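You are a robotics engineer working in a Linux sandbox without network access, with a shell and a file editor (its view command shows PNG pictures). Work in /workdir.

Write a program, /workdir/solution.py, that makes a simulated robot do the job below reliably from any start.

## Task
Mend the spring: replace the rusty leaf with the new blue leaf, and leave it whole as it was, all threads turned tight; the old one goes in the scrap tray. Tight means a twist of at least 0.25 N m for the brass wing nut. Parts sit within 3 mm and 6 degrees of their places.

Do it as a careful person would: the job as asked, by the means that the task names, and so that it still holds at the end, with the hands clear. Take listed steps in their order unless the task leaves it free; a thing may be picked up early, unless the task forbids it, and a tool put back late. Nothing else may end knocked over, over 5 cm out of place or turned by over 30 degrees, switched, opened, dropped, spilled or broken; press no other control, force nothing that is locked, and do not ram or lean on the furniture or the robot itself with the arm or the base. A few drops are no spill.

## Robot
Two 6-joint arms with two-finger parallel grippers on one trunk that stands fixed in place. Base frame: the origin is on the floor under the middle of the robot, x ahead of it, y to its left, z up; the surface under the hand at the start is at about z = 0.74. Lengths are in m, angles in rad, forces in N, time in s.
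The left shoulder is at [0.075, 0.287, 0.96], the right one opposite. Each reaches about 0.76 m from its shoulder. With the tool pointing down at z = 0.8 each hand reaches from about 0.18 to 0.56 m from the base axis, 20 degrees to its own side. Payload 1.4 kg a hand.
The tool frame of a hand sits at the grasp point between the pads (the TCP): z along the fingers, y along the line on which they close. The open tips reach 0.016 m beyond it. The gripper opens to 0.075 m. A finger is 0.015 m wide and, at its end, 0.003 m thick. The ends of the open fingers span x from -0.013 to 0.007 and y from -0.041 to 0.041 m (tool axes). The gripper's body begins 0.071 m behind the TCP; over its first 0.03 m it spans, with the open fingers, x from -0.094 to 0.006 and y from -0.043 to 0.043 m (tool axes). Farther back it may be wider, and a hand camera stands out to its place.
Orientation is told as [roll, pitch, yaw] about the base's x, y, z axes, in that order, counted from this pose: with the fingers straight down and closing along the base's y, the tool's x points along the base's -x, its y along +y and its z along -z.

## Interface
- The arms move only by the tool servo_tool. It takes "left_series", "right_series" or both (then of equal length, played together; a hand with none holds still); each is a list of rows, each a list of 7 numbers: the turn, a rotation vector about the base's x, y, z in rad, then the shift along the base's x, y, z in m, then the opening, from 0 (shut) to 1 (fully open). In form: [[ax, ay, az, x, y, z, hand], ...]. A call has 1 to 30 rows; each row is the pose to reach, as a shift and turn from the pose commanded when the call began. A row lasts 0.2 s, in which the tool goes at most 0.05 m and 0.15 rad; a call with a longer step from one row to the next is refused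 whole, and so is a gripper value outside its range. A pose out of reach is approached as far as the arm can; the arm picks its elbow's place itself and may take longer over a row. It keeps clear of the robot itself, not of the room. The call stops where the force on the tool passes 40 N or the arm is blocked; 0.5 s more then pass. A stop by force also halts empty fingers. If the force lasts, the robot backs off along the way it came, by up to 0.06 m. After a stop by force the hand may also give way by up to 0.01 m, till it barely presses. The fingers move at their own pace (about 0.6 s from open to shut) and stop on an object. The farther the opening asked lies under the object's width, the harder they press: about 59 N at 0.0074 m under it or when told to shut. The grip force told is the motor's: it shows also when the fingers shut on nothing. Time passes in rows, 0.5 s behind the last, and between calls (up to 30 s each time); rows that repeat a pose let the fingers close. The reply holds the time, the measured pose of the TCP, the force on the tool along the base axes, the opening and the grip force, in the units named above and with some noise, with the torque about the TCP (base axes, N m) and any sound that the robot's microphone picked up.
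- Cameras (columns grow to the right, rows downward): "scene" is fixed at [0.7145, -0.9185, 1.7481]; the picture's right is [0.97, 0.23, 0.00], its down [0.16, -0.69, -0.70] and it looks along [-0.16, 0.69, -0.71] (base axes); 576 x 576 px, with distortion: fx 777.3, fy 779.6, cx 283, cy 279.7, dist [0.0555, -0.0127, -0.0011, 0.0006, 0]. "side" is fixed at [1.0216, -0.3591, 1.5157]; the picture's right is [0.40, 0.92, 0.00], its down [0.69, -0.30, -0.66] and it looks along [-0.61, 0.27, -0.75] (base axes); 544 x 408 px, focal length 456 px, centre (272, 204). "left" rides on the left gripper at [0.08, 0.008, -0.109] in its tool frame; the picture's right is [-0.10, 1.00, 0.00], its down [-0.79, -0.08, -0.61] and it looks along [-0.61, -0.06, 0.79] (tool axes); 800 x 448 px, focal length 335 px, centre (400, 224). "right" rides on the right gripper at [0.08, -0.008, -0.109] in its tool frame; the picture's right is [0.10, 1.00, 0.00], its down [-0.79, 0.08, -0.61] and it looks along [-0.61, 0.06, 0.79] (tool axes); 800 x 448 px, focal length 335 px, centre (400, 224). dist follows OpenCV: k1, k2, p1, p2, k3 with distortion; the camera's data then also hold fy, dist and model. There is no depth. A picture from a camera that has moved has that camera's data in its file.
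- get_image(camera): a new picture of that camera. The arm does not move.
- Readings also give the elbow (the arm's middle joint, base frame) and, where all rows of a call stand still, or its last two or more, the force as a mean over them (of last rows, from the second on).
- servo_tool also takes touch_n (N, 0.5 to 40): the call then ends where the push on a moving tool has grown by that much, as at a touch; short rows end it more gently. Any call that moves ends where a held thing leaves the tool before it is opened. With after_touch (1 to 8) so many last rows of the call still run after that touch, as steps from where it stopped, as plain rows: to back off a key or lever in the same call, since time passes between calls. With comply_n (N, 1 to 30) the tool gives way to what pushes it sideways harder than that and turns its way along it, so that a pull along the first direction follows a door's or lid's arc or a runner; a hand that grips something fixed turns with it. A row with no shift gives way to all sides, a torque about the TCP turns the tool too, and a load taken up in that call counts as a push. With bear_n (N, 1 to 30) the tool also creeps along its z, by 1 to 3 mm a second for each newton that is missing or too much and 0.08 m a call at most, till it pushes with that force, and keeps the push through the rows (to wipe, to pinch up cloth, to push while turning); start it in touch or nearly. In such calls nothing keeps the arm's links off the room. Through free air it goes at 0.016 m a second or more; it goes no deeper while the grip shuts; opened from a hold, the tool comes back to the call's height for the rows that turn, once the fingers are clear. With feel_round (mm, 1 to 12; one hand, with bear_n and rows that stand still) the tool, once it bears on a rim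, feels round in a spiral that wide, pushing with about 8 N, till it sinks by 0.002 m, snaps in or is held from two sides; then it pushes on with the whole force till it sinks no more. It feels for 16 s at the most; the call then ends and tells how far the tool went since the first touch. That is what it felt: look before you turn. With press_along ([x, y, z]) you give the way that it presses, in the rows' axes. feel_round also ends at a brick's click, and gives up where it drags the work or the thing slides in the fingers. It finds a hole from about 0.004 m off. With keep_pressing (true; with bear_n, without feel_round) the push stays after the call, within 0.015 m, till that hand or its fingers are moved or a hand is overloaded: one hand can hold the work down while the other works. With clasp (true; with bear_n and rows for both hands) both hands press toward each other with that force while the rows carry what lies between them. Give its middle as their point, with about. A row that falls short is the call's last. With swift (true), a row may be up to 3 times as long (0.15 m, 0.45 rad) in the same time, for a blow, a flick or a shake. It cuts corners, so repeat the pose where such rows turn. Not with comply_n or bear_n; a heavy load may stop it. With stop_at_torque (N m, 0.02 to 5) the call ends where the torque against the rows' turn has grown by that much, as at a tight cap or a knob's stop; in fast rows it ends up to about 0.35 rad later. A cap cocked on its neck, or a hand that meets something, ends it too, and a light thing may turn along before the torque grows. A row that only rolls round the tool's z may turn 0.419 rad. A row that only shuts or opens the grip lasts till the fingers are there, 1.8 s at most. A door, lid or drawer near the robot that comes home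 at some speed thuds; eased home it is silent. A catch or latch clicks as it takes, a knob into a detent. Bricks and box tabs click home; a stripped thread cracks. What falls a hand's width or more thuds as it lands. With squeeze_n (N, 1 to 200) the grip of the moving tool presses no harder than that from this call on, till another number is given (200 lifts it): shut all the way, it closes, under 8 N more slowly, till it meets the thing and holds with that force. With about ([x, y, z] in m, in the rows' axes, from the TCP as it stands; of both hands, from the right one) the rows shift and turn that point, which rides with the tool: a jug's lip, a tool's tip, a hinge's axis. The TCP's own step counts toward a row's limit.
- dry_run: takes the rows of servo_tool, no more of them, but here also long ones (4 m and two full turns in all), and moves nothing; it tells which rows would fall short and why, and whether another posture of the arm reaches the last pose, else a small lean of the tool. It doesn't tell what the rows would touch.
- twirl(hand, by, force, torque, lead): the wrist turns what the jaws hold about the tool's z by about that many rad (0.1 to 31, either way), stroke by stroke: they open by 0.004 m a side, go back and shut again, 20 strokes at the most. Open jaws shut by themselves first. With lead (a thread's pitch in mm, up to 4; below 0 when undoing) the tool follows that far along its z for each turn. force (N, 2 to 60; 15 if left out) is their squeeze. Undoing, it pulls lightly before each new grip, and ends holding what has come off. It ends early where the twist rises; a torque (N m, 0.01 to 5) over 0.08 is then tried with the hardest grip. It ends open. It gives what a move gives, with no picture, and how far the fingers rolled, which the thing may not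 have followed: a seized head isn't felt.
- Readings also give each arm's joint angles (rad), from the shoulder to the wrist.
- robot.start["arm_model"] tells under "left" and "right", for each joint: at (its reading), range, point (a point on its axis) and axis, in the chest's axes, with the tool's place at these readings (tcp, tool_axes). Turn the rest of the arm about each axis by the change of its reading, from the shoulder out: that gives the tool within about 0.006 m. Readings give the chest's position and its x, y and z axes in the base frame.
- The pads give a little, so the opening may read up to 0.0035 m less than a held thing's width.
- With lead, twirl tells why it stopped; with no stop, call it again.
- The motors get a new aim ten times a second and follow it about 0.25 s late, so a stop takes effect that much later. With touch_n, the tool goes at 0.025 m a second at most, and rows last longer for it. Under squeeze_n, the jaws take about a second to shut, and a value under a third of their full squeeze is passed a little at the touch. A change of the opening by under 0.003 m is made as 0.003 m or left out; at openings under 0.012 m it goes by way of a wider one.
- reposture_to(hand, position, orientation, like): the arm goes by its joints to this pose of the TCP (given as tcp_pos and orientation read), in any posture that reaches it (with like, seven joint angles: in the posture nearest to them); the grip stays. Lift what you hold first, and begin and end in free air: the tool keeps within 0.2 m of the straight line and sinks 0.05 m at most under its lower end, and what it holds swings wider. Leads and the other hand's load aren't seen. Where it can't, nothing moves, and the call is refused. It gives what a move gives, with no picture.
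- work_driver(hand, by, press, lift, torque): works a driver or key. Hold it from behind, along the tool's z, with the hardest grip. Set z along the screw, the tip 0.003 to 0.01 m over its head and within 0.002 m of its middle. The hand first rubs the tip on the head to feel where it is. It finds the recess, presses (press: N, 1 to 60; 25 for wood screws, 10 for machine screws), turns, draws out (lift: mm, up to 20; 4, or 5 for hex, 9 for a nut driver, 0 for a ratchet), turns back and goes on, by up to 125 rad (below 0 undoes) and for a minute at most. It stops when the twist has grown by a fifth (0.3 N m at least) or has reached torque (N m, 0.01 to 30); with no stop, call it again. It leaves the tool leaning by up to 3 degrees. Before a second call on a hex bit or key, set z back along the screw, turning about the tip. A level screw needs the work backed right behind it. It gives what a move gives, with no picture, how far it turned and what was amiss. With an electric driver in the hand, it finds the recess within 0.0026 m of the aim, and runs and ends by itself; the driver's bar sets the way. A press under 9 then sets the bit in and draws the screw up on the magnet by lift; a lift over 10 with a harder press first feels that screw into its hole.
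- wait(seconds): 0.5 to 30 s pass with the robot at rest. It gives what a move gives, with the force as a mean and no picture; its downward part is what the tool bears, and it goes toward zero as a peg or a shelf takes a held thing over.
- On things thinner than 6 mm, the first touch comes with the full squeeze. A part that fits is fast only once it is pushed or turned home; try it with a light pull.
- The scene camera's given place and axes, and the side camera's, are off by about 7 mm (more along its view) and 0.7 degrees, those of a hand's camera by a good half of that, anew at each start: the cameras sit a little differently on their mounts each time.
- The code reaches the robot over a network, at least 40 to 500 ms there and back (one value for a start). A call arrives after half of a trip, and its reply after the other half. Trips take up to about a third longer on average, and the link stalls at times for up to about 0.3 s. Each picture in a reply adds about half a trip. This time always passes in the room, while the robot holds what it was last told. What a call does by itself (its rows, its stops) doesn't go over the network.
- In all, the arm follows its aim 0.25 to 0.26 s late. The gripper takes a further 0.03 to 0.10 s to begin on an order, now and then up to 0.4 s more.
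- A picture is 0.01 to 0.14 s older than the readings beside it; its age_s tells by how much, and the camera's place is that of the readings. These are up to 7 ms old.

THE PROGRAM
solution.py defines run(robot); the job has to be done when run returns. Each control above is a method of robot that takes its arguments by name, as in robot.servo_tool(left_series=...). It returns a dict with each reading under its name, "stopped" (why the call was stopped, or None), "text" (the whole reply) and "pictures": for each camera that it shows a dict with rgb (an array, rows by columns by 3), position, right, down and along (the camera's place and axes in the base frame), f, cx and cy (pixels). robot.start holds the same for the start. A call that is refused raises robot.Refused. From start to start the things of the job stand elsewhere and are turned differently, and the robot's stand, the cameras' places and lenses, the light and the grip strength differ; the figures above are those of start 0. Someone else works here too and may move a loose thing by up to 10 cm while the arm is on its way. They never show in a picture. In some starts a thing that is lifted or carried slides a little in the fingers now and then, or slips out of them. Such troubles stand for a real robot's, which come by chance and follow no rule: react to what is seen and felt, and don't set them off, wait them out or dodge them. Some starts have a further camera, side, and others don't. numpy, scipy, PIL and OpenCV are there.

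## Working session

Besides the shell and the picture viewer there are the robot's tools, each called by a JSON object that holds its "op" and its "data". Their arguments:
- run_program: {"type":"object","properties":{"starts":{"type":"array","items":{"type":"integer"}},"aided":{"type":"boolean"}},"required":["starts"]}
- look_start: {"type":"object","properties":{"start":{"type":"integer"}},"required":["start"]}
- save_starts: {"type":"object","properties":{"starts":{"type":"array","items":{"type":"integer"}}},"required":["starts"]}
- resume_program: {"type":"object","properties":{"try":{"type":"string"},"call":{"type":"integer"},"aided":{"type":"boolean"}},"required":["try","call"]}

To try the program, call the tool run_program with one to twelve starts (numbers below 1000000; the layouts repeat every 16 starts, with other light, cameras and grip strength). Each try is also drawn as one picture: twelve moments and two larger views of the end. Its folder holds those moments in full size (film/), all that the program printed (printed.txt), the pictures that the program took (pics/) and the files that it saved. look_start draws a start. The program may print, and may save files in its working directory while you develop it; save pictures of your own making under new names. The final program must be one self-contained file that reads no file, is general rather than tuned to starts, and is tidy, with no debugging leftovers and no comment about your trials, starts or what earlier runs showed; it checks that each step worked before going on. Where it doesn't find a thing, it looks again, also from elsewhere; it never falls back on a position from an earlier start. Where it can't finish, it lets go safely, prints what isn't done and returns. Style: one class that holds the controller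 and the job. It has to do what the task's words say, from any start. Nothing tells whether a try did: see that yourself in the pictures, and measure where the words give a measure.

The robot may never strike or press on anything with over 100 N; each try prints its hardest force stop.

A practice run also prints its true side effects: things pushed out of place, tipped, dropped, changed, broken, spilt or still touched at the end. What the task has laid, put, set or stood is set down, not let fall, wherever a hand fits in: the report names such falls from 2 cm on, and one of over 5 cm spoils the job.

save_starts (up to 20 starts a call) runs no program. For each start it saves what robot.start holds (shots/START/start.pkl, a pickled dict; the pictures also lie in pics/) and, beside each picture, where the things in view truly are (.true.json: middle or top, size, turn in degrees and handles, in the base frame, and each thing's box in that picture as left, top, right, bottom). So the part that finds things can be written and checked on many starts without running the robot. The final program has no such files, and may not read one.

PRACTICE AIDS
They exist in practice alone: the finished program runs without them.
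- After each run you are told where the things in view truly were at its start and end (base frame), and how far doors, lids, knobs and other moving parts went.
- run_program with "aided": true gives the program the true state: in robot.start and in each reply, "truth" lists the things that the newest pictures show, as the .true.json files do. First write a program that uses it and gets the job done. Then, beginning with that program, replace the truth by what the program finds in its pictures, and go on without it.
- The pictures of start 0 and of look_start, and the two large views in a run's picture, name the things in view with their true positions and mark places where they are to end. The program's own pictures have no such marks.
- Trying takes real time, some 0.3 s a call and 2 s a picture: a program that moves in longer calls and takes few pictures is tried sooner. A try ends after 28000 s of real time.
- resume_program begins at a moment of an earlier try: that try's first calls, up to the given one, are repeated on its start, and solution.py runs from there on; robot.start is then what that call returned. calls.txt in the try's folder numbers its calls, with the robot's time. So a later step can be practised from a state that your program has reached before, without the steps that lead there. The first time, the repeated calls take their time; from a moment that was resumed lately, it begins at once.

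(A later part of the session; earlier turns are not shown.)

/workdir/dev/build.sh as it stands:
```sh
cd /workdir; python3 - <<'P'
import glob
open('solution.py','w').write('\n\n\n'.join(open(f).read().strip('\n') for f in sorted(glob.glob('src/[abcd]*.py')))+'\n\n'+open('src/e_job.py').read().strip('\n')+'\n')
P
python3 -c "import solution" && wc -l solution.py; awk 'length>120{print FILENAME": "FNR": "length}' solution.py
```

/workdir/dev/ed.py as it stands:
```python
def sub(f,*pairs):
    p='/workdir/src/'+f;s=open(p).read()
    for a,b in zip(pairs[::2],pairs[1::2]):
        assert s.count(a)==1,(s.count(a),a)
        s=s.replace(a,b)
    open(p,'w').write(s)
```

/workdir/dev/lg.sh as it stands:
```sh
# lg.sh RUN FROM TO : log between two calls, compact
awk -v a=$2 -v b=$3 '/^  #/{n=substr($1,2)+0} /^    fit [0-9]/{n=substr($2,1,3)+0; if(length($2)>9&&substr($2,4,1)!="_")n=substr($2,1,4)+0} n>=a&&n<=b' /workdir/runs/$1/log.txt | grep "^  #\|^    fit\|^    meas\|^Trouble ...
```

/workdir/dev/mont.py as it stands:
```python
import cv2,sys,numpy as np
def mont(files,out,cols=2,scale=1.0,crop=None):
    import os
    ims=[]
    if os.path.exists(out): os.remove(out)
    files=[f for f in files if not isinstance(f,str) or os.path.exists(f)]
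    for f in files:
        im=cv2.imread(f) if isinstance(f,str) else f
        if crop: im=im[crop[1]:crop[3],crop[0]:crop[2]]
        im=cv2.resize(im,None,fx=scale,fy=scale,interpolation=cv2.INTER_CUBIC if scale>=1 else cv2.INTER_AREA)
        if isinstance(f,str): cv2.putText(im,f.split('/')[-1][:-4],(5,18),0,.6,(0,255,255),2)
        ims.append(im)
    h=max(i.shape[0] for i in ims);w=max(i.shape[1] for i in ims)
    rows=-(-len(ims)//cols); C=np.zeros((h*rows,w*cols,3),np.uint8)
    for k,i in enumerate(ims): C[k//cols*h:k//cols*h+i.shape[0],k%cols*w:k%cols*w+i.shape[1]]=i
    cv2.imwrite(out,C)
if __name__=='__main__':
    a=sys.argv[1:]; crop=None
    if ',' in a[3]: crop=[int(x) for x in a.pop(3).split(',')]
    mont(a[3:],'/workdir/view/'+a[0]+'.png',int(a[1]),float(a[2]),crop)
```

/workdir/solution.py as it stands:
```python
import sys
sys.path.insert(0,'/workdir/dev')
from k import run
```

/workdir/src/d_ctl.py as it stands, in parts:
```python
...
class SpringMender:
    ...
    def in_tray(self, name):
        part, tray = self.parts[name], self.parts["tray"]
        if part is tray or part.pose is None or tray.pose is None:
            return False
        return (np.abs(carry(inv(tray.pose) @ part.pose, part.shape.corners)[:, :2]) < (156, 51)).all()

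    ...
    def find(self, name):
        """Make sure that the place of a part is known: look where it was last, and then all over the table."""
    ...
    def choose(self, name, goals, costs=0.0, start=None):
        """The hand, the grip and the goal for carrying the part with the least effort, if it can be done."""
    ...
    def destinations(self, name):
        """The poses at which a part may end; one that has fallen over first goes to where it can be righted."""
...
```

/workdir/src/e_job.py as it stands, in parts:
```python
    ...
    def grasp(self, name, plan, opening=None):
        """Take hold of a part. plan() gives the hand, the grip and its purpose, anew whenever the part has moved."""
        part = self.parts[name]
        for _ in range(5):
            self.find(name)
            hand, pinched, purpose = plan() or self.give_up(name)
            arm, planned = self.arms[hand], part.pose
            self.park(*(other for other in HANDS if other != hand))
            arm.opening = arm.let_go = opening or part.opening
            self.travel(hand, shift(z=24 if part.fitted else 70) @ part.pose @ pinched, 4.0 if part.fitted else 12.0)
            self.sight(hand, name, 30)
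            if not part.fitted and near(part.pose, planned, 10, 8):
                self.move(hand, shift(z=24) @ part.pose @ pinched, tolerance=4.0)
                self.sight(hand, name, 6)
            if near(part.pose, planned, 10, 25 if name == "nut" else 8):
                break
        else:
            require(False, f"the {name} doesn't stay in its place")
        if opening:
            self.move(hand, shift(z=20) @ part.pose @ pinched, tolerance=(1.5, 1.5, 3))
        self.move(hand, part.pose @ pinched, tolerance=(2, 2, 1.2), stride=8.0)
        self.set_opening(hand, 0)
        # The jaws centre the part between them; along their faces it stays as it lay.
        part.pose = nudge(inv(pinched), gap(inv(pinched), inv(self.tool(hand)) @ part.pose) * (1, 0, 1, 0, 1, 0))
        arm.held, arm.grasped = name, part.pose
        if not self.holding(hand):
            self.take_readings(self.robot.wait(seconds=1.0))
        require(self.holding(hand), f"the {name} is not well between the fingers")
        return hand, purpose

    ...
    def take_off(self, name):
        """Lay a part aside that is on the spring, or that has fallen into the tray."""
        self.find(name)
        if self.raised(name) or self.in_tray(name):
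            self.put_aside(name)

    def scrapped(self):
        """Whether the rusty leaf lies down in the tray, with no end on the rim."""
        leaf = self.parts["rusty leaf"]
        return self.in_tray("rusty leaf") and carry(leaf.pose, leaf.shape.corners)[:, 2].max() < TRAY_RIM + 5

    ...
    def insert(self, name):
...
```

```bash
cd /workdir; rm -rf src_bak16; cp -r src src_bak16; sh dev/lg.sh 077_start1508 238 248 | grep -v "^fit\| 0.00 (" | tail -12; echo ...; sh dev/lg.sh 077_start1508 571 650 | grep -v "^fit\|^meas" | cut -c1-110 | tail -42; grep "meas rusty\|meas tray" runs/077_start1508/log.txt | grep -v " 0.00 (" | tail -3; ls runs/077_start1508 | grep "^ov_\(24\|57\|6[2-4]\)" | tr '\n' ' '
```

```text
meas rusty leaf 0.87 (257.5 -103.0 26.1 | 43.5 2.9 2.8) 
meas rusty leaf 0.87 (258.6 -101.5 24.1 | 42.0 2.3 2.1) 
meas rusty leaf 0.97 (259.0 -94.0 17.8 | 131.4 -0.4 -179.8) 
meas rusty leaf 0.90 (258.4 -95.1 18.3 | 132.0 -0.3 -179.9) 
meas rusty leaf 0.96 (259.1 -94.1 17.8 | 131.6 -0.4 -179.7) 
meas rusty leaf 0.90 (258.4 -95.0 18.2 | 131.9 -0.3 -179.9) 
meas rusty leaf 0.95 (259.0 -93.9 17.6 | -131.6 0.3 0.2) 
meas rusty leaf 0.90 (258.4 -95.1 18.3 | -132.0 0.3 0.1) 
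meas rusty leaf 0.96 (259.1 -94.1 17.8 | -131.6 0.4 0.3) 
meas rusty leaf 0.90 (258.4 -95.0 18.2 | -131.9 0.3 0.1) 
=== step 7 put on the blue leaf
#248 r -> (296 -542 264) off [-0.3 -0.4 0.9] F [1 2 1] w 60.0 
...
Trouble: no hand can get at the rusty leaf
#602 l -> (171 -185 170) off [-0.7 1.8 -2.0] F [-2 0 -1] w 59.9 
=== step 12 put the rusty leaf in the tray
#603 l -> (179 -141 165) off [0.3 1.5 0.7] F [0 0 1] w 59.9 
#605 l -> (183 -142 165) off [-1.6 1.2 -2.8] F [-4 -0 -0] w 59.9 
Trouble: no hand can get at the rusty leaf
=== step 12 put the rusty leaf in the tray
#608 l -> (-213 -19 262) off [-0.1 -1.3 2.0] F [2 1 2] w 59.9 
#609 r -> (266 -225 134) off [0.4 0.3 -1.4] F [ 1 -1 1] w 60.0 
#611 r -> (192 -211 134) off [0.0 0.7 -0.9] F [ 0 4 -1] w 60.0 
Trouble: no hand can get at the rusty leaf
#614 r -> (190 -210 167) off [0.1 -0.5 -2.0] F [ 0 -0 -2] w 60.0 
=== step 12 put the rusty leaf in the tray
#615 r -> (259 -229 134) off [0.4 -0.5 -1.1] F [-0 -1 1] w 60.0 
#617 r -> (260 -229 134) off [-1.0 -0.7 -0.8] F [-0 2 -1] w 60.0 
Trouble: no hand can get at the rusty leaf
#620 r -> (259 -230 169) off [0.6 -0.0 -1.1] F [ 0 -0 -3] w 60.0 
=== step 12 put the rusty leaf in the tray
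#621 r -> (143 -162 134) off [0.3 -2.7 -3.9] F [ 2 -4 0] w 60.0 
#623 r -> (296 -542 265) off [0.0 0.4 1.7] F [1 2 2] w 60.0 
#624 l -> (210 -176 165) off [0.6 -0.2 0.5] F [-6 1 -0] w 59.9 
Trouble: no hand can get at the rusty leaf
=== step 12 put the rusty leaf in the tray
#627 l -> (128 -129 134) off [1.6 -0.4 -0.7] F [-2 -0 1] w 59.9 
#629 l -> (147 -25 134) off [-0.5 0.3 -0.8] F [-3 -3 -0] w 59.9 
#631 l -> (254 -106 102) off [0.4 -1.4 0.7] F [-0 0 2] w 44.9 
#633 l -> (258 -106 56) off [-0.8 -0.3 0.4] F [0 0 1] w 44.9 
#635 l -> (257 -107 55) off [-0.7 1.2 -0.9] F [-2 1 2] w 44.9 
#636 l -> (257 -107 35) off [2.3 0.1 3.2] F [-3 0 1] w 44.9 
#637 l -> (257 -107 35) off [1.1 0.2 -0.6] F [2 1 1] w 44.9 
#638 open left 0 -> 35.0 f 54
#639 l -> (295 -50 28) off [-23.3 -45.9 31.0] F [-2 0 -1] w 0.0 stopped in row 3 (left hand): the held thing l
Trouble: stopped in row 3 (left hand): the held thing left the tool; the commanded pose is now the measured on
#641 l -> (272 -96 59) off [0.0 -0.1 0.0] F [-0 -0 -1] w 0.0 
#642 open left 45 -> 45.1 f 0
#643 l -> (272 -96 94) off [-0.4 -0.1 -2.5] F [ 3 -0 -2] w 45.1 
=== step 12 put the rusty leaf in the tray
#644 l -> (-213 -19 262) off [-0.4 -1.9 0.9] F [1 2 1] w 45.1 
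#645 r -> (164 -154 134) off [1.1 1.1 -1.0] F [1 0 2] w 60.0 
#647 r -> (265 -193 165) off [1.7 1.5 -0.3] F [0 2 0] w 60.0 
Trouble: no hand can get at the rusty leaf
#650 r -> (296 -542 265) off [-0.1 0.5 1.0] F [1 2 0] w 60.0 
    meas rusty leaf 0.81 (268.4 -101.7 20.6 | 47.1 5.4 7.4) 
    meas rusty leaf 0.81 (264.6 -105.6 24.6 | 51.9 4.0 6.3) 
    meas rusty leaf 0.81 (267.6 -102.3 21.2 | 47.7 5.5 7.6) 
ov_245_right.jpg ov_247_right.jpg ov_571_left.jpg ov_576_right.jpg ov_578_right.jpg ov_622_right.jpg ov_625_left.jpg ov_628_left.jpg ov_630_left.jpg ov_632_left.jpg ov_634_left.jpg ov_646_right.jpg ov_648_right.jpg 
```

```bash
cd /workdir; R=runs/077_start1508; python3 dev/mont.py a 2 0.5 $R/ov_{245_right,247_right,630_left,634_left,646_right,648_right}.jpg; grep "meas tray" $R/log.txt | grep -v " 0.00 (" | tail -2;  sh dev/lg.sh 077_start1508 628 635 | grep "^meas" | grep -v " 0.00 (" | tail -8
```

```text
    meas tray 0.77 (278.2 -134.3 -7.3 | 0.4 -0.7 0.3) 
    meas tray 0.73 (277.1 -134.3 0.8 | -0.5 -0.3 0.4) 
meas rusty leaf 0.49 (271.1 -92.0 9.2 | -155.2 0.3 0.4) 
meas rusty leaf 0.24 (68.3 -24.8 109.9 | -0.3 9.3 -9.9) 
meas rusty leaf 0.23 (65.8 -23.3 111.4 | -1.1 9.3 -10.0) 
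meas rusty leaf 0.47 (276.4 -92.4 4.9 | -176.3 -0.7 0.4) 
meas rusty leaf 0.74 (266.4 -92.0 14.0 | -134.3 -0.7 0.7) 
meas rusty leaf 0.73 (266.5 -92.0 14.0 | -134.4 -0.7 0.7) 
meas rusty leaf 0.72 (265.5 -93.5 16.5 | -134.2 -0.1 0.5) 
meas rusty leaf 0.72 (266.0 -93.4 16.2 | -135.2 -0.1 0.5) 
```

View /workdir/view/a.png

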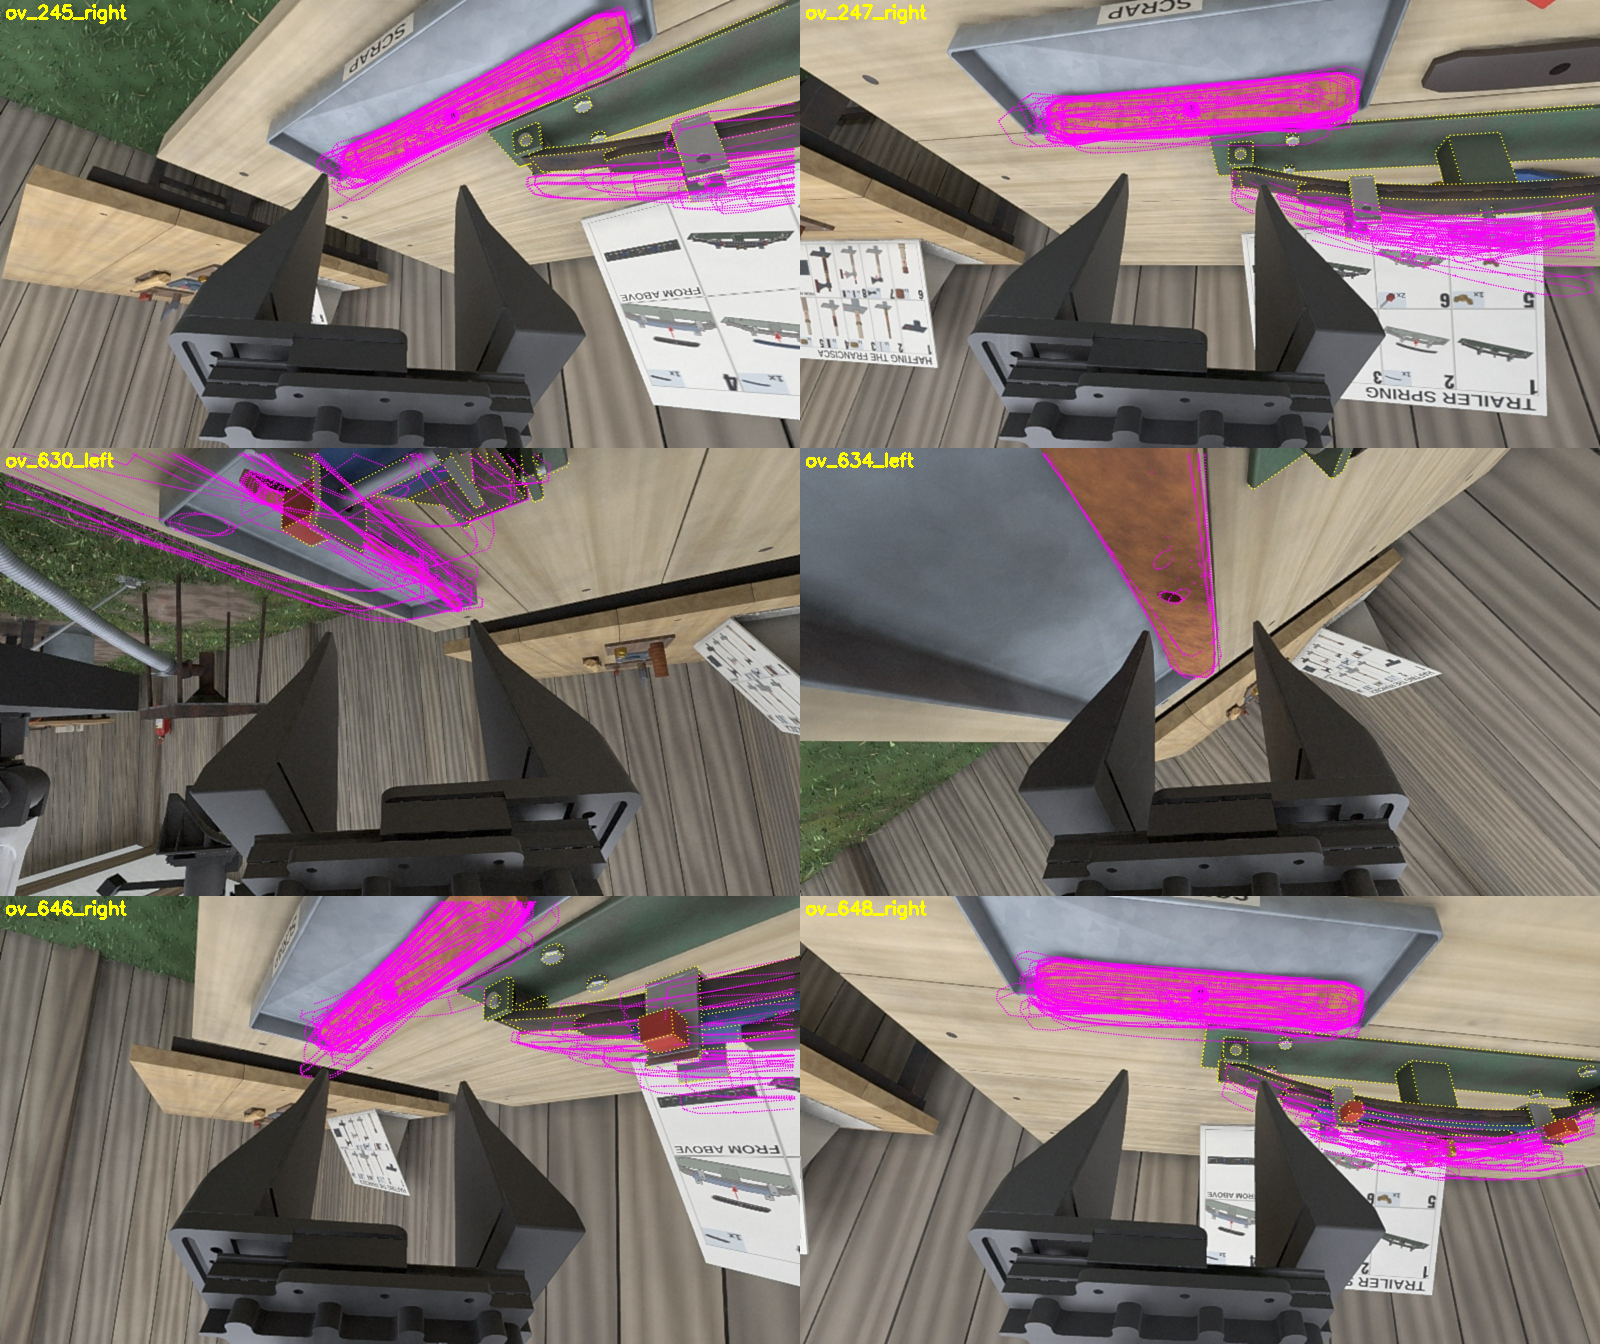

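```bash
cd /workdir; sh dev/lg.sh 077_start1509 556 647 | grep -v "^fit" | cut -c1-105 | awk '/^meas/ || NR%3==0' | head -50
```

```text
#558 r -> (108 -96 98) off [0.3 0.8 0.6] F [-0 -5 0] w 13.0 
meas right pin 0.76 (110.0 -94.8 84.9 | 1.3 -0.7 -0.1) in hand (6.4 0.3 11.2 | 150.7 0.7 -90.3)
#561 r -> (108 -91 97) off [0.4 -0.7 0.0] F [ 0 1 -0] w 13.0 
#564 r -> (108 -89 97) off [0.2 0.5 -0.0] F [-1 -5 -1] w 13.0 
#567 r -> (108 -84 97) off [-0.0 -1.3 -0.0] F [ 0 -4 -1] w 13.0 
#570 r -> (109 -82 98) off [0.7 -1.6 -1.0] F [-1 -5 -2] w 13.0 
#573 r -> (108 -83 97) off [-0.2 -0.8 -0.5] F [ 1 2 -0] w 13.0 
meas right pin 0.88 (107.9 -84.4 82.7 | -2.1 0.4 0.5) in hand (6.4 0.3 11.2 | 149.1 0.2 -90.5)
#576 r -> (108 -94 96) off [0.8 -0.7 -0.7] F [-1 3 -1] w 13.0 
meas right pin 0.76 (107.6 -96.9 83.2 | 1.0 -0.1 -0.2) in hand (7.5 0.3 9.4 | 150.5 0.7 -90.4)
#579 r -> (108 -90 96) off [0.2 0.1 -0.3] F [-0 -3 -1] w 13.0 
#582 r -> (108 -86 96) off [-0.4 -0.9 0.2] F [-0 -4 -1] w 13.0 
#585 r -> (108 -83 96) off [0.4 -0.8 -0.5] F [-0 -3 -0] w 13.0 
#588 r -> (108 -82 97) off [0.1 -0.9 -1.1] F [-1 -1 -0] w 13.0 
#591 r -> (107 -82 97) off [0.6 -1.4 -0.6] F [-1 -4 -1] w 13.0 
#594 r -> (108 -81 95) off [0.5 0.3 0.2] F [-1 -5 1] w 13.0 
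meas right pin 0.80 (108.7 -83.6 82.6 | -1.9 0.6 0.6) in hand (7.6 0.2 9.4 | 148.9 0.1 -90.7)
#597 r -> (108 -75 96) off [-0.3 -2.1 -0.4] F [-0 -4 -1] w 13.0 
#600 r -> (108 -58 96) off [-0.1 -1.2 -0.5] F [-0 -5 -1] w 13.0 
#603 r -> (108 -51 96) off [-0.1 -0.6 -0.4] F [-0 -0 -1] w 13.0 
#606 r -> (108 -49 97) off [0.9 -0.9 -0.9] F [ 0 -3 -1] w 13.0 
#609 r -> (109 -43 96) off [0.1 -0.7 0.2] F [-1 -5 0] w 13.0 
#612 r -> (108 -39 96) off [-0.1 1.3 1.0] F [-1 -5 -5] w 13.0 
#615 open right 31 -> 31.0 f 0
#618 l -> (40 -30 145) off [0.4 2.4 0.6] F [-1 0 2] w 60.0 
meas right pin 0.80 (108.6 -43.0 82.9 | 1.6 1.0 -0.2) 
#621 r -> (109 -43 119) off [0.4 -0.7 1.6] F [-2 -7 2] w 31.0 
meas right pin 0.93 (108.2 -40.9 82.3 | -0.6 2.1 0.7) 
#624 r -> (109 -41 95) off [0.3 0.6 1.2] F [-1 -3 1] w 31.0 
#627 r -> (108 -40 97) off [-1.1 3.6 -0.6] F [ 1 3 -3] w 13.0 
#630 open right 31 -> 31.0 f 0
#633 l -> (40 -30 145) off [1.4 2.0 0.3] F [-2 -0 2] w 60.0 
meas right pin 0.73 (108.3 -41.5 82.5 | 1.6 6.2 0.0) 
#636 r -> (110 -42 119) off [-2.1 -0.7 3.2] F [-1 -5 0] w 31.0 
meas right pin 0.69 (108.0 -41.0 82.6 | 4.1 8.7 -0.3) 
#639 open right 0 -> 13.0 f 56
#642 r -> (108 -41 96) off [0.4 -0.6 -0.5] F [-1 -0 -1] w 13.0 
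#645 r -> (254 -422 264) off [2.2 0.2 -0.0] F [2 2 2] w 31.0 
meas right pin 0.79 (109.6 -41.9 83.8 | 1.8 -0.9 -0.5) 
=== step 12 put the rusty leaf in the tray
```

```bash
cd /workdir; sh dev/lg.sh 077_start1507 196 250 | grep -v "^fit\| 0.00 (" | awk '/^meas/{m=$0;next} {if(m)print m; m=""; if($0!~/^#/ || $0~/open/)print}' | cut -c1-110 | head -50; echo; sh dev/lg.sh 077_start1507 318 470 | grep -v "^fit\| 0.00 (" | awk '/^meas/{m=$0;next} {if(m)print m; m=""; if($0!~/^#/ || $0~/open|stopped/)print}' | cut -c1-110 | head -70
```

```text
Trouble: dropped
#200 open left 53 -> 52.8 f 0
=== step 5 take off the short leaf
meas short leaf 0.57 (2.3 -2.7 97.1 | 56.4 -6.9 -21.3) 
meas short leaf 0.61 (2.7 -2.7 96.0 | 115.2 0.5 172.8) 
meas short leaf 0.65 (7.9 -17.7 96.2 | 57.6 -2.4 -5.9) 
Trouble: the short leaf is not where it was
=== step 5 take off the short leaf
meas short leaf 0.69 (1.8 -14.5 104.0 | 47.9 -0.2 -6.6) 
meas short leaf 0.65 (2.0 -3.7 93.7 | 131.4 2.0 171.6) 
meas short leaf 0.60 (8.2 -16.3 100.5 | 58.3 -0.1 -6.7) 
Trouble: the short leaf is not where it was
=== step 5 take off the short leaf
meas short leaf 0.78 (1.8 -14.7 102.6 | 56.0 0.2 -6.3) 
meas short leaf 0.75 (1.7 -14.8 102.5 | 57.7 0.1 -6.3) 
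Trouble: the short leaf is not where it was
=== step 5 take off the short leaf
meas short leaf 0.74 (1.5 -15.0 102.7 | 58.1 -0.0 -6.6) 
meas short leaf 0.64 (2.5 -2.8 96.7 | 112.5 1.0 172.0) 
meas short leaf 0.59 (2.9 -13.6 101.7 | 56.5 1.2 -5.8) 
meas short leaf 0.72 (1.8 -14.8 104.0 | 54.8 0.3 -6.6) 
#240 open left 0 -> 35.2 f 58
Trouble: the short leaf is not well between the fingers
#244 open left 53 -> 53.2 f 1
=== step 5 take off the short leaf
meas short leaf 0.54 (-3.6 -71.4 2.5 | 151.3 -11.5 -162.4) 
meas short leaf 0.82 (-11.8 -75.6 2.9 | -170.9 -1.1 -167.3) 
=== step 6 take off the rusty leaf

meas blue leaf 0.82 (-0.0 -0.1 83.8 | -0.0 -0.3 0.2) 
=== step 8 put on the short leaf
meas short leaf 0.67 (-9.7 -73.0 0.2 | -179.9 -0.2 -167.2) 
meas short leaf 0.73 (-9.8 -73.8 0.1 | -179.9 -0.2 -166.9) 
meas short leaf 0.67 (-10.3 -75.1 0.7 | -179.9 -0.9 -167.1) 
#328 open left 0 -> 35.2 f 58
#336 open left 45 -> 45.2 f 0
meas short leaf 0.64 (15.4 -133.8 0.4 | -180.0 -0.4 -157.8) 
meas short leaf 0.84 (11.0 -133.9 0.2 | -180.0 0.1 -157.5) 
meas short leaf 0.81 (9.9 -137.1 6.4 | -169.6 -0.9 -157.3) 
meas short leaf 0.83 (10.3 -134.4 0.1 | -179.9 -0.0 -157.4) 
meas short leaf 0.82 (11.0 -134.5 0.1 | -180.0 0.1 -157.4) 
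meas short leaf 0.67 (9.0 -137.8 6.8 | -168.4 -0.5 -157.4) 
meas short leaf 0.83 (10.4 -133.8 0.1 | -179.9 -0.0 -157.5) 
meas short leaf 0.80 (10.9 -133.8 0.2 | -180.0 0.1 -157.4) 
meas short leaf 0.71 (10.1 -137.0 6.0 | -169.0 -1.0 -157.3) 
Trouble: the short leaf doesn't stay in its place
=== step 8 put on the short leaf
meas short leaf 0.83 (10.7 -134.5 0.1 | -179.8 -0.0 -157.4) 
meas short leaf 0.80 (10.5 -134.6 0.2 | -180.0 0.2 -157.2) 
meas short leaf 0.77 (10.0 -137.6 6.4 | -168.7 -1.0 -157.3) 
meas short leaf 0.83 (10.5 -134.1 0.1 | -179.9 -0.0 -157.4) 
meas short leaf 0.78 (11.1 -134.2 0.2 | -180.0 0.1 -157.3) 
meas short leaf 0.72 (10.3 -137.1 6.1 | -164.8 -0.7 -157.4) 
meas short leaf 0.63 (11.4 -134.7 0.1 | -179.9 -0.1 -157.2) 
Trouble: the short leaf doesn't stay in its place
=== step 8 put on the short leaf
meas short leaf 0.81 (10.9 -134.3 0.2 | -180.0 0.2 -157.2) 
meas short leaf 0.70 (10.2 -137.2 6.1 | -163.7 -0.5 -157.5) 
meas short leaf 0.67 (11.5 -134.9 0.1 | -180.0 -0.1 -157.2) 
meas short leaf 0.79 (10.7 -134.5 0.2 | -180.0 0.1 -157.2) 
meas short leaf 0.73 (10.2 -137.6 6.1 | -168.7 -1.0 -157.3) 
#384 open left 0 -> 35.2 f 58
#386 l -> (-51 -164 19) off [112.5 48.9 53.0] F [ 1 1 -1] w 22.0 stopped in row 5 (left hand): the held thing 
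Trouble: stopped in row 5 (left hand): the held thing left the tool; the commanded pose is now the measured on
#390 open left 53 -> 53.6 f 0
=== step 8 put on the short leaf
meas short leaf 0.63 (5.2 -131.2 2.4 | 178.1 0.3 19.7) 
meas short leaf 0.81 (5.6 -133.4 15.0 | -18.9 0.2 -160.4) 
meas short leaf 0.78 (4.9 -131.0 0.0 | 180.0 -0.4 -160.0) 
meas short leaf 0.61 (-6.1 -118.8 17.3 | 88.9 0.0 -160.4) 
meas short leaf 0.93 (10.9 -102.5 -0.1 | -180.0 -0.4 -160.0) 
meas short leaf 0.86 (10.6 -103.2 -0.3 | 180.0 -0.3 -159.9) 
#405 open left 0 -> 34.4 f 58
meas short leaf 0.63 (-364.9 -24.5 24.6 | -179.5 -0.3 -14.8) in hand (5.4 0.0 19.4 | 0.5 40.1 -0.2)
#415 open left 53 -> 52.8 f 0
meas short leaf 0.95 (-363.5 -26.4 -0.5 | 180.0 0.2 -15.2) 
meas short leaf 0.98 (-362.0 -26.0 0.2 | 180.0 0.1 -15.1) 
meas short leaf 0.95 (-357.3 -27.0 2.1 | 179.1 1.7 -15.1) 
#424 open left 0 -> 34.8 f 58
#426 l -> (-293 -43 19) off [-116.4 31.6 158.0] F [-2 -2 -0] w 1.6 stopped in row 15 (left hand): the held thi
Trouble: stopped in row 15 (left hand): the held thing left the tool; the commanded pose is now the measured o
#430 open left 53 -> 53.6 f 0
=== step 8 put on the short leaf
meas short leaf 0.72 (-480.6 14.3 1.0 | 166.6 0.6 156.7) 
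meas short leaf 0.72 (-483.3 13.7 8.2 | 6.6 2.9 -22.8) 
meas short leaf 0.81 (-481.9 14.0 0.3 | -180.0 0.1 -23.6) 
meas short leaf 0.84 (-482.4 13.0 0.3 | 180.0 0.1 -23.3) 
#442 open left 0 -> 34.4 f 58
#447 open left 45 -> 45.2 f 0
meas short leaf 0.86 (-400.2 12.9 -0.0 | 180.0 -0.2 -43.7) 
meas short leaf 0.72 (-402.1 13.6 0.0 | -180.0 -0.3 -43.5) 
meas short leaf 0.77 (-401.7 13.3 0.1 | 180.0 -0.2 -43.4) 
#455 open left 0 -> 34.8 f 59
meas short leaf 0.89 (-268.1 97.9 22.8 | 179.5 0.6 -179.9) in hand (2.6 0.1 16.8 | -0.3 -0.3 0.1)
#465 open left 53 -> 52.8 f 0
meas short leaf 0.85 (-267.2 93.6 -0.4 | -180.0 -0.1 179.8) 
meas short leaf 0.95 (-267.5 93.3 0.1 | 180.0 0.1 179.8) 
```

```bash
cd /workdir; python3 - <<'E'
import sys; sys.path.insert(0,'/workdir/dev')
from ed import sub
sub('e_job.py','''        self.find(name)
        if not self.in_tray(name) and not self.choose(name, self.destinations(name)):
            self.take_off(name)
        if self.scrapped() or (may_wait and not self.choose(name, self.destinations(name))):
            return
''','''        self.find(name)
        # A leaf that leans on the tray's wall from inside is left so, unless a hand can lay it flat.
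        within = (np.abs(inv(tray.pose) @ self.parts[name].pose)[:3, 3] < (28, 48, TRAY_RIM)).all()
        if not (within or self.in_tray(name) or self.choose(name, self.destinations(name))):
            self.take_off(name)
        if self.scrapped() or ((may_wait or within) and not self.choose(name, self.destinations(name))):
            return
''')
E
echo "0 0" > dev/drop.txt; sh dev/build.sh; cp solution.py sol_v4.py; rm -rf src_bak17; cp -r src src_bak17
```

```text
1974 solution.py
```

{"op": "run_program", "data": {"starts": [1612,1613,1614,1615,1616,1617,1618,1619,1620,1621,1622,1623]}}

```text
start 1612: the program ran to its end; ended at 1158 s after 549 calls; force stops 0; side effects: none; picture: runs/078_start1612/film.png
truly, at the start (base frame, m): long black leaf middle [0.435, 0.152, 0.804], turned -45.0 degrees; blue leaf middle [0.264, 0.213, 0.749], turned -48.0 degrees; short black leaf middle [0.435, 0.152, 0.826], turned -45.0 degrees; red clip pin middle [0.354, 0.224, 0.824], turned -45.0 degrees; red clip pin middle [0.507, 0.071, 0.824], turned -45.0 degrees; brass wing nut middle [0.435, 0.152, 0.844], turned -45.0 degrees; rusty leaf middle [0.435, 0.152, 0.815], turned -45.0 degrees; scrap top [0.53, -0.134, 0.744], turned -45.0 degrees; scrap tray middle [0.53, -0.134, 0.752], turned -45.0 degrees; leaflet middle [0.626, 0.35, 0.873], turned -53.0 degrees
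truly, at the end (base frame, m): long black leaf middle [0.435, 0.152, 0.804], turned -45.0 degrees; blue leaf middle [0.435, 0.152, 0.815], turned -45.0 degrees; short black leaf middle [0.435, 0.152, 0.826], turned -45.0 degrees; red clip pin middle [0.353, 0.224, 0.824], turned -45.0 degrees; red clip pin middle [0.506, 0.071, 0.824], turned -45.0 degrees; brass wing nut middle [0.435, 0.152, 0.844], turned 38.0 degrees; rusty leaf middle [0.528, -0.132, 0.753], turned -45.0 degrees; scrap top [0.53, -0.134, 0.744], turned -45.0 degrees; leaflet middle [0.626, 0.35, 0.873], turned -53.0 degrees; scrap tray middle [0.53, -0.134, 0.752], turned -45.0 degrees
Trouble: stopped in row 10 (left hand): the held thing left the tool; the commanded pose is now the measured one
The spring is mended.

start 1613: the program ran to its end; ended at 1312 s after 648 calls; force stops 0; side effects: none; picture: runs/078_start1613/film.png
truly, at the start (base frame, m): long black leaf middle [0.47, 0.046, 0.804], turned -45.0 degrees; blue leaf middle [0.24, 0.139, 0.749], turned -52.0 degrees; short black leaf middle [0.47, 0.046, 0.826], turned -45.0 degrees; red clip pin middle [0.389, 0.118, 0.824], turned -45.0 degrees; red clip pin middle [0.542, -0.035, 0.824], turned -45.0 degrees; brass wing nut middle [0.47, 0.046, 0.844], turned -45.0 degrees; rusty leaf middle [0.47, 0.046, 0.815], turned -45.0 degrees; scrap top [0.566, -0.24, 0.744], turned -45.0 degrees; leaflet middle [0.565, 0.268, 0.873], turned -25.0 degrees; scrap tray middle [0.566, -0.24, 0.752], turned -45.0 degrees
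truly, at the end (base frame, m): long black leaf middle [0.47, 0.046, 0.804], turned -45.0 degrees; blue leaf middle [0.47, 0.047, 0.815], turned -45.0 degrees; short black leaf middle [0.47, 0.047, 0.826], turned -45.0 degrees; red clip pin middle [0.389, 0.118, 0.824], turned -44.0 degrees; red clip pin middle [0.542, -0.035, 0.824], turned -44.0 degrees; brass wing nut middle [0.47, 0.046, 0.844], turned 28.0 degrees; rusty leaf middle [0.56, -0.234, 0.753], turned -41.0 degrees; scrap top [0.566, -0.24, 0.744], turned -45.0 degrees; leaflet middle [0.565, 0.268, 0.873], turned -25.0 degrees; scrap tray middle [0.566, -0.24, 0.752], turned -45.0 degrees
Trouble: stopped in row 8 (left hand): the held thing left the tool; the commanded pose is now the measured one
The spring is mended.

start 1614: the program ran to its end; ended at 1300 s after 587 calls; force stops 0; side effects: none; picture: runs/078_start1614/film.png
truly, at the start (base frame, m): long black leaf middle [0.435, 0.081, 0.804], turned -45.0 degrees; blue leaf middle [0.255, 0.15, 0.749], turned -65.0 degrees; short black leaf middle [0.435, 0.081, 0.826], turned -45.0 degrees; red clip pin middle [0.354, 0.153, 0.824], turned -45.0 degrees; red clip pin middle [0.507, 0.0, 0.824], turned -45.0 degrees; brass wing nut middle [0.435, 0.081, 0.844], turned -45.0 degrees; rusty leaf middle [0.435, 0.081, 0.815], turned -45.0 degrees; scrap top [0.53, -0.205, 0.744], turned -45.0 degrees; scrap tray middle [0.53, -0.205, 0.752], turned -45.0 degrees; leaflet middle [0.602, 0.306, 0.873], turned -51.0 degrees
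truly, at the end (base frame, m): long black leaf middle [0.435, 0.081, 0.804], turned -45.0 degrees; blue leaf middle [0.435, 0.081, 0.815], turned -45.0 degrees; short black leaf middle [0.435, 0.081, 0.826], turned -45.0 degrees; red clip pin middle [0.354, 0.153, 0.824], turned -45.0 degrees; red clip pin middle [0.507, 0.0, 0.824], turned -45.0 degrees; brass wing nut middle [0.435, 0.081, 0.844], turned 25.0 degrees; rusty leaf middle [0.524, -0.203, 0.753], turned 139.0 degrees; scrap top [0.53, -0.205, 0.744], turned -45.0 degrees; leaflet middle [0.602, 0.306, 0.873], turned -51.0 degrees; scrap tray middle [0.53, -0.205, 0.752], turned -45.0 degrees
The spring is mended.

start 1615: the program ran to its end; ended at 1261 s after 612 calls; force stops 0; side effects: none; picture: runs/078_start1615/film.png
truly, at the start (base frame, m): long black leaf middle [0.47, 0.046, 0.804], turned -45.0 degrees; blue leaf middle [0.305, 0.108, 0.749], turned -49.0 degrees; short black leaf middle [0.47, 0.046, 0.826], turned -45.0 degrees; red clip pin middle [0.389, 0.118, 0.824], turned -45.0 degrees; red clip pin middle [0.542, -0.035, 0.824], turned -45.0 degrees; brass wing nut middle [0.47, 0.046, 0.844], turned -45.0 degrees; rusty leaf middle [0.47, 0.046, 0.815], turned -45.0 degrees; scrap top [0.566, -0.24, 0.744], turned -45.0 degrees; scrap tray middle [0.566, -0.24, 0.752], turned -45.0 degrees
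truly, at the end (base frame, m): long black leaf middle [0.47, 0.046, 0.804], turned -45.0 degrees; blue leaf middle [0.47, 0.046, 0.815], turned -45.0 degrees; short black leaf middle [0.469, 0.046, 0.826], turned -45.0 degrees; red clip pin middle [0.389, 0.118, 0.824], turned -45.0 degrees; red clip pin middle [0.542, -0.035, 0.824], turned -44.0 degrees; brass wing nut middle [0.47, 0.046, 0.844], turned 26.0 degrees; rusty leaf middle [0.562, -0.239, 0.753], turned 139.0 degrees; scrap top [0.566, -0.24, 0.744], turned -45.0 degrees; scrap tray middle [0.566, -0.24, 0.752], turned -45.0 degrees; leaflet middle [0.621, 0.132, 0.873], turned -36.0 degrees
Trouble: stopped in row 3 (left hand): the held thing left the tool; the commanded pose is now the measured one
The spring is mended.

start 1616: the program ran to its end; ended at 1259 s after 618 calls; force stops 0; side effects: none; picture: runs/078_start1616/film.png
truly, at the start (base frame, m): long black leaf middle [0.47, 0.046, 0.804], turned -45.0 degrees; blue leaf middle [0.281, 0.096, 0.749], turned -50.0 degrees; short black leaf middle [0.47, 0.046, 0.826], turned -45.0 degrees; red clip pin middle [0.389, 0.118, 0.824], turned -45.0 degrees; red clip pin middle [0.542, -0.035, 0.824], turned -45.0 degrees; brass wing nut middle [0.47, 0.046, 0.844], turned -45.0 degrees; rusty leaf middle [0.47, 0.046, 0.815], turned -45.0 degrees; scrap top [0.566, -0.24, 0.744], turned -45.0 degrees; scrap tray middle [0.566, -0.24, 0.752], turned -45.0 degrees
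truly, at the end (base frame, m): long black leaf middle [0.47, 0.046, 0.804], turned -45.0 degrees; blue leaf middle [0.47, 0.047, 0.815], turned -45.0 degrees; short black leaf middle [0.47, 0.046, 0.826], turned -45.0 degrees; red clip pin middle [0.389, 0.117, 0.824], turned -44.0 degrees; red clip pin middle [0.542, -0.035, 0.824], turned -44.0 degrees; brass wing nut middle [0.47, 0.046, 0.844], turned 24.0 degrees; rusty leaf middle [0.556, -0.235, 0.753], turned -41.0 degrees; scrap top [0.566, -0.24, 0.744], turned -45.0 degrees; scrap tray middle [0.566, -0.24, 0.752], turned -45.0 degrees; leaflet middle [0.69, 0.267, 0.873], turned -39.0 degrees
The spring is mended.

start 1617: the program ran to its end; ended at 1130 s after 518 calls; force stops 0; side effects: none; picture: runs/078_start1617/film.png
truly, at the start (base frame, m): long black leaf middle [0.435, 0.223, 0.804], turned -45.0 degrees; blue leaf middle [0.24, 0.178, 0.749], turned -36.0 degrees; short black leaf middle [0.435, 0.223, 0.826], turned -45.0 degrees; red clip pin middle [0.354, 0.295, 0.824], turned -45.0 degrees; red clip pin middle [0.507, 0.142, 0.824], turned -45.0 degrees; brass wing nut middle [0.435, 0.223, 0.844], turned -45.0 degrees; rusty leaf middle [0.435, 0.223, 0.815], turned -45.0 degrees; scrap top [0.53, -0.063, 0.744], turned -45.0 degrees; scrap tray middle [0.53, -0.063, 0.752], turned -45.0 degrees; leaflet middle [0.594, 0.416, 0.873], turned -63.0 degrees
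truly, at the end (base frame, m): long black leaf middle [0.435, 0.223, 0.804], turned -45.0 degrees; blue leaf middle [0.434, 0.223, 0.815], turned -45.0 degrees; short black leaf middle [0.434, 0.223, 0.826], turned -45.0 degrees; red clip pin middle [0.353, 0.295, 0.824], turned -45.0 degrees; red clip pin middle [0.506, 0.142, 0.824], turned -45.0 degrees; brass wing nut middle [0.435, 0.223, 0.844], turned 47.0 degrees; rusty leaf middle [0.527, -0.063, 0.753], turned -45.0 degrees; scrap top [0.53, -0.063, 0.744], turned -45.0 degrees; leaflet middle [0.594, 0.416, 0.873], turned -63.0 degrees
The spring is mended.

start 1618: the program ran to its end; ended at 1321 s after 568 calls; force stops 0; side effects: none; picture: runs/078_start1618/film.png
truly, at the start (base frame, m): long black leaf middle [0.4, 0.187, 0.804], turned -45.0 degrees; blue leaf middle [0.267, 0.146, 0.749], turned -37.0 degrees; short black leaf middle [0.4, 0.187, 0.826], turned -45.0 degrees; red clip pin middle [0.318, 0.259, 0.824], turned -45.0 degrees; red clip pin middle [0.471, 0.106, 0.824], turned -45.0 degrees; brass wing nut middle [0.4, 0.187, 0.844], turned -45.0 degrees; rusty leaf middle [0.4, 0.187, 0.815], turned -45.0 degrees; scrap top [0.495, -0.099, 0.744], turned -45.0 degrees; leaflet middle [0.5, 0.342, 0.873], turned -57.0 degrees; scrap tray middle [0.495, -0.099, 0.752], turned -45.0 degrees
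truly, at the end (base frame, m): long black leaf middle [0.4, 0.187, 0.804], turned -45.0 degrees; blue leaf middle [0.399, 0.187, 0.815], turned -45.0 degrees; short black leaf middle [0.399, 0.188, 0.826], turned -45.0 degrees; red clip pin middle [0.318, 0.259, 0.824], turned -44.0 degrees; red clip pin middle [0.471, 0.106, 0.824], turned -46.0 degrees; brass wing nut middle [0.4, 0.187, 0.844], turned 36.0 degrees; rusty leaf middle [0.489, -0.094, 0.753], turned -45.0 degrees; scrap top [0.495, -0.099, 0.744], turned -45.0 degrees; leaflet middle [0.5, 0.342, 0.873], turned -57.0 degrees; scrap tray middle [0.495, -0.099, 0.752], turned -45.0 degrees
The spring is mended.

start 1619: the program ran to its end; ended at 1155 s after 583 calls; force stops 0; side effects: none; picture: runs/078_start1619/film.png
truly, at the start (base frame, m): long black leaf middle [0.47, 0.258, 0.804], turned -45.0 degrees; blue leaf middle [0.209, 0.439, 0.749], turned -51.0 degrees; short black leaf middle [0.47, 0.258, 0.826], turned -45.0 degrees; red clip pin middle [0.389, 0.33, 0.824], turned -45.0 degrees; red clip pin middle [0.542, 0.177, 0.824], turned -45.0 degrees; brass wing nut middle [0.47, 0.258, 0.844], turned -45.0 degrees; rusty leaf middle [0.47, 0.258, 0.815], turned -45.0 degrees; scrap top [0.566, -0.028, 0.744], turned -45.0 degrees; leaflet middle [0.561, 0.487, 0.873], turned -66.0 degrees; scrap tray middle [0.566, -0.028, 0.752], turned -45.0 degrees
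truly, at the end (base frame, m): long black leaf middle [0.47, 0.258, 0.804], turned -45.0 degrees; blue leaf middle [0.471, 0.258, 0.815], turned -45.0 degrees; short black leaf middle [0.47, 0.258, 0.826], turned -46.0 degrees; red clip pin middle [0.389, 0.33, 0.824], turned -45.0 degrees; red clip pin middle [0.541, 0.177, 0.824], turned -45.0 degrees; brass wing nut middle [0.47, 0.258, 0.844], turned 55.0 degrees; rusty leaf middle [0.563, -0.025, 0.753], turned -45.0 degrees; scrap top [0.566, -0.028, 0.744], turned -45.0 degrees; leaflet middle [0.561, 0.487, 0.873], turned -66.0 degrees
The spring is mended.

start 1620: the program ran to its end; ended at 1220 s after 554 calls; force stops 0; side effects: none; picture: runs/078_start1620/film.png
truly, at the start (base frame, m): long black leaf middle [0.435, 0.223, 0.804], turned -45.0 degrees; blue leaf middle [0.305, 0.289, 0.749], turned -139.0 degrees; short black leaf middle [0.435, 0.223, 0.826], turned -45.0 degrees; red clip pin middle [0.354, 0.294, 0.824], turned -45.0 degrees; red clip pin middle [0.507, 0.142, 0.824], turned -45.0 degrees; brass wing nut middle [0.435, 0.223, 0.844], turned -45.0 degrees; rusty leaf middle [0.435, 0.223, 0.815], turned -45.0 degrees; scrap top [0.53, -0.064, 0.744], turned -45.0 degrees; scrap tray middle [0.53, -0.064, 0.752], turned -45.0 degrees; leaflet middle [0.662, 0.426, 0.873], turned -35.0 degrees
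truly, at the end (base frame, m): long black leaf middle [0.435, 0.223, 0.804], turned -45.0 degrees; blue leaf middle [0.435, 0.222, 0.815], turned 135.0 degrees; short black leaf middle [0.435, 0.222, 0.826], turned -45.0 degrees; red clip pin middle [0.353, 0.294, 0.824], turned -45.0 degrees; red clip pin middle [0.506, 0.142, 0.824], turned -45.0 degrees; brass wing nut middle [0.435, 0.223, 0.844], turned 54.0 degrees; rusty leaf middle [0.527, -0.061, 0.753], turned -45.0 degrees; scrap top [0.53, -0.064, 0.744], turned -45.0 degrees; leaflet middle [0.662, 0.426, 0.873], turned -35.0 degrees
The spring is mended.

start 1621: the program ran to its end; ended at 1318 s after 524 calls; force stops 0; side effects: none; picture: runs/078_start1621/film.png
truly, at the start (base frame, m): long black leaf middle [0.399, 0.117, 0.804], turned -45.0 degrees; blue leaf middle [0.277, 0.191, 0.749], turned 37.0 degrees; short black leaf middle [0.399, 0.117, 0.826], turned -45.0 degrees; red clip pin middle [0.318, 0.189, 0.824], turned -45.0 degrees; red clip pin middle [0.471, 0.036, 0.824], turned -45.0 degrees; brass wing nut middle [0.399, 0.117, 0.844], turned -45.0 degrees; rusty leaf middle [0.399, 0.117, 0.815], turned -45.0 degrees; scrap top [0.426, -0.066, 0.744], turned 144.0 degrees; scrap tray middle [0.426, -0.066, 0.752], turned 144.0 degrees; leaflet middle [0.524, 0.386, 0.873], turned -43.0 degrees
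truly, at the end (base frame, m): long black leaf middle [0.399, 0.117, 0.804], turned -45.0 degrees; blue leaf middle [0.4, 0.116, 0.815], turned 135.0 degrees; short black leaf middle [0.399, 0.117, 0.826], turned -45.0 degrees; red clip pin middle [0.318, 0.189, 0.824], turned -45.0 degrees; red clip pin middle [0.471, 0.036, 0.824], turned -45.0 degrees; brass wing nut middle [0.399, 0.117, 0.844], turned 28.0 degrees; rusty leaf middle [0.423, -0.065, 0.753], turned -36.0 degrees; scrap top [0.426, -0.066, 0.744], turned 144.0 degrees; leaflet middle [0.524, 0.386, 0.873], turned -43.0 degrees; scrap tray middle [0.426, -0.066, 0.752], turned 144.0 degrees
The spring is mended.

start 1622: the program ran to its end; ended at 1319 s after 631 calls; force stops 0; side effects: none; picture: runs/078_start1622/film.png
truly, at the start (base frame, m): long black leaf middle [0.47, 0.046, 0.804], turned -45.0 degrees; blue leaf middle [0.255, 0.145, 0.749], turned -39.0 degrees; short black leaf middle [0.47, 0.046, 0.826], turned -45.0 degrees; red clip pin middle [0.389, 0.118, 0.824], turned -45.0 degrees; red clip pin middle [0.542, -0.035, 0.824], turned -45.0 degrees; brass wing nut middle [0.47, 0.046, 0.844], turned -45.0 degrees; rusty leaf middle [0.47, 0.046, 0.815], turned -45.0 degrees; scrap top [0.566, -0.24, 0.744], turned -45.0 degrees; scrap tray middle [0.566, -0.24, 0.752], turned -45.0 degrees
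truly, at the end (base frame, m): long black leaf middle [0.47, 0.046, 0.804], turned -45.0 degrees; blue leaf middle [0.47, 0.046, 0.815], turned -45.0 degrees; short black leaf middle [0.47, 0.045, 0.826], turned -46.0 degrees; red clip pin middle [0.389, 0.117, 0.824], turned -45.0 degrees; red clip pin middle [0.542, -0.035, 0.824], turned -45.0 degrees; brass wing nut middle [0.47, 0.046, 0.844], turned 32.0 degrees; rusty leaf middle [0.559, -0.238, 0.753], turned 139.0 degrees; scrap top [0.566, -0.24, 0.744], turned -45.0 degrees; scrap tray middle [0.566, -0.24, 0.752], turned -45.0 degrees
The spring is mended.

start 1623: the program ran to its end; ended at 1283 s after 539 calls; force stops 0; side effects: none; picture: runs/078_start1623/film.png
truly, at the start (base frame, m): long black leaf middle [0.435, 0.152, 0.804], turned -45.0 degrees; blue leaf middle [0.343, 0.187, 0.749], turned -132.0 degrees; short black leaf middle [0.435, 0.152, 0.826], turned -45.0 degrees; red clip pin middle [0.354, 0.224, 0.824], turned -45.0 degrees; red clip pin middle [0.507, 0.071, 0.824], turned -45.0 degrees; brass wing nut middle [0.435, 0.152, 0.844], turned -45.0 degrees; rusty leaf middle [0.435, 0.152, 0.815], turned -45.0 degrees; scrap top [0.53, -0.134, 0.744], turned -45.0 degrees; scrap tray middle [0.53, -0.134, 0.752], turned -45.0 degrees; leaflet middle [0.613, 0.339, 0.873], turned -46.0 degrees
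truly, at the end (base frame, m): long black leaf middle [0.435, 0.152, 0.804], turned -45.0 degrees; blue leaf middle [0.435, 0.153, 0.815], turned -45.0 degrees; short black leaf middle [0.435, 0.152, 0.826], turned -45.0 degrees; red clip pin middle [0.354, 0.224, 0.824], turned -44.0 degrees; red clip pin middle [0.507, 0.071, 0.824], turned -45.0 degrees; brass wing nut middle [0.435, 0.152, 0.844], turned 39.0 degrees; rusty leaf middle [0.528, -0.132, 0.753], turned -45.0 degrees; scrap top [0.53, -0.134, 0.744], turned -45.0 degrees; leaflet middle [0.613, 0.339, 0.873], turned -46.0 degrees; scrap tray middle [0.53, -0.134, 0.752], turned -45.0 degrees
Trouble: stopped in row 6 (left hand): the held thing left the tool; the commanded pose is now the measured one
The spring is mended.
```

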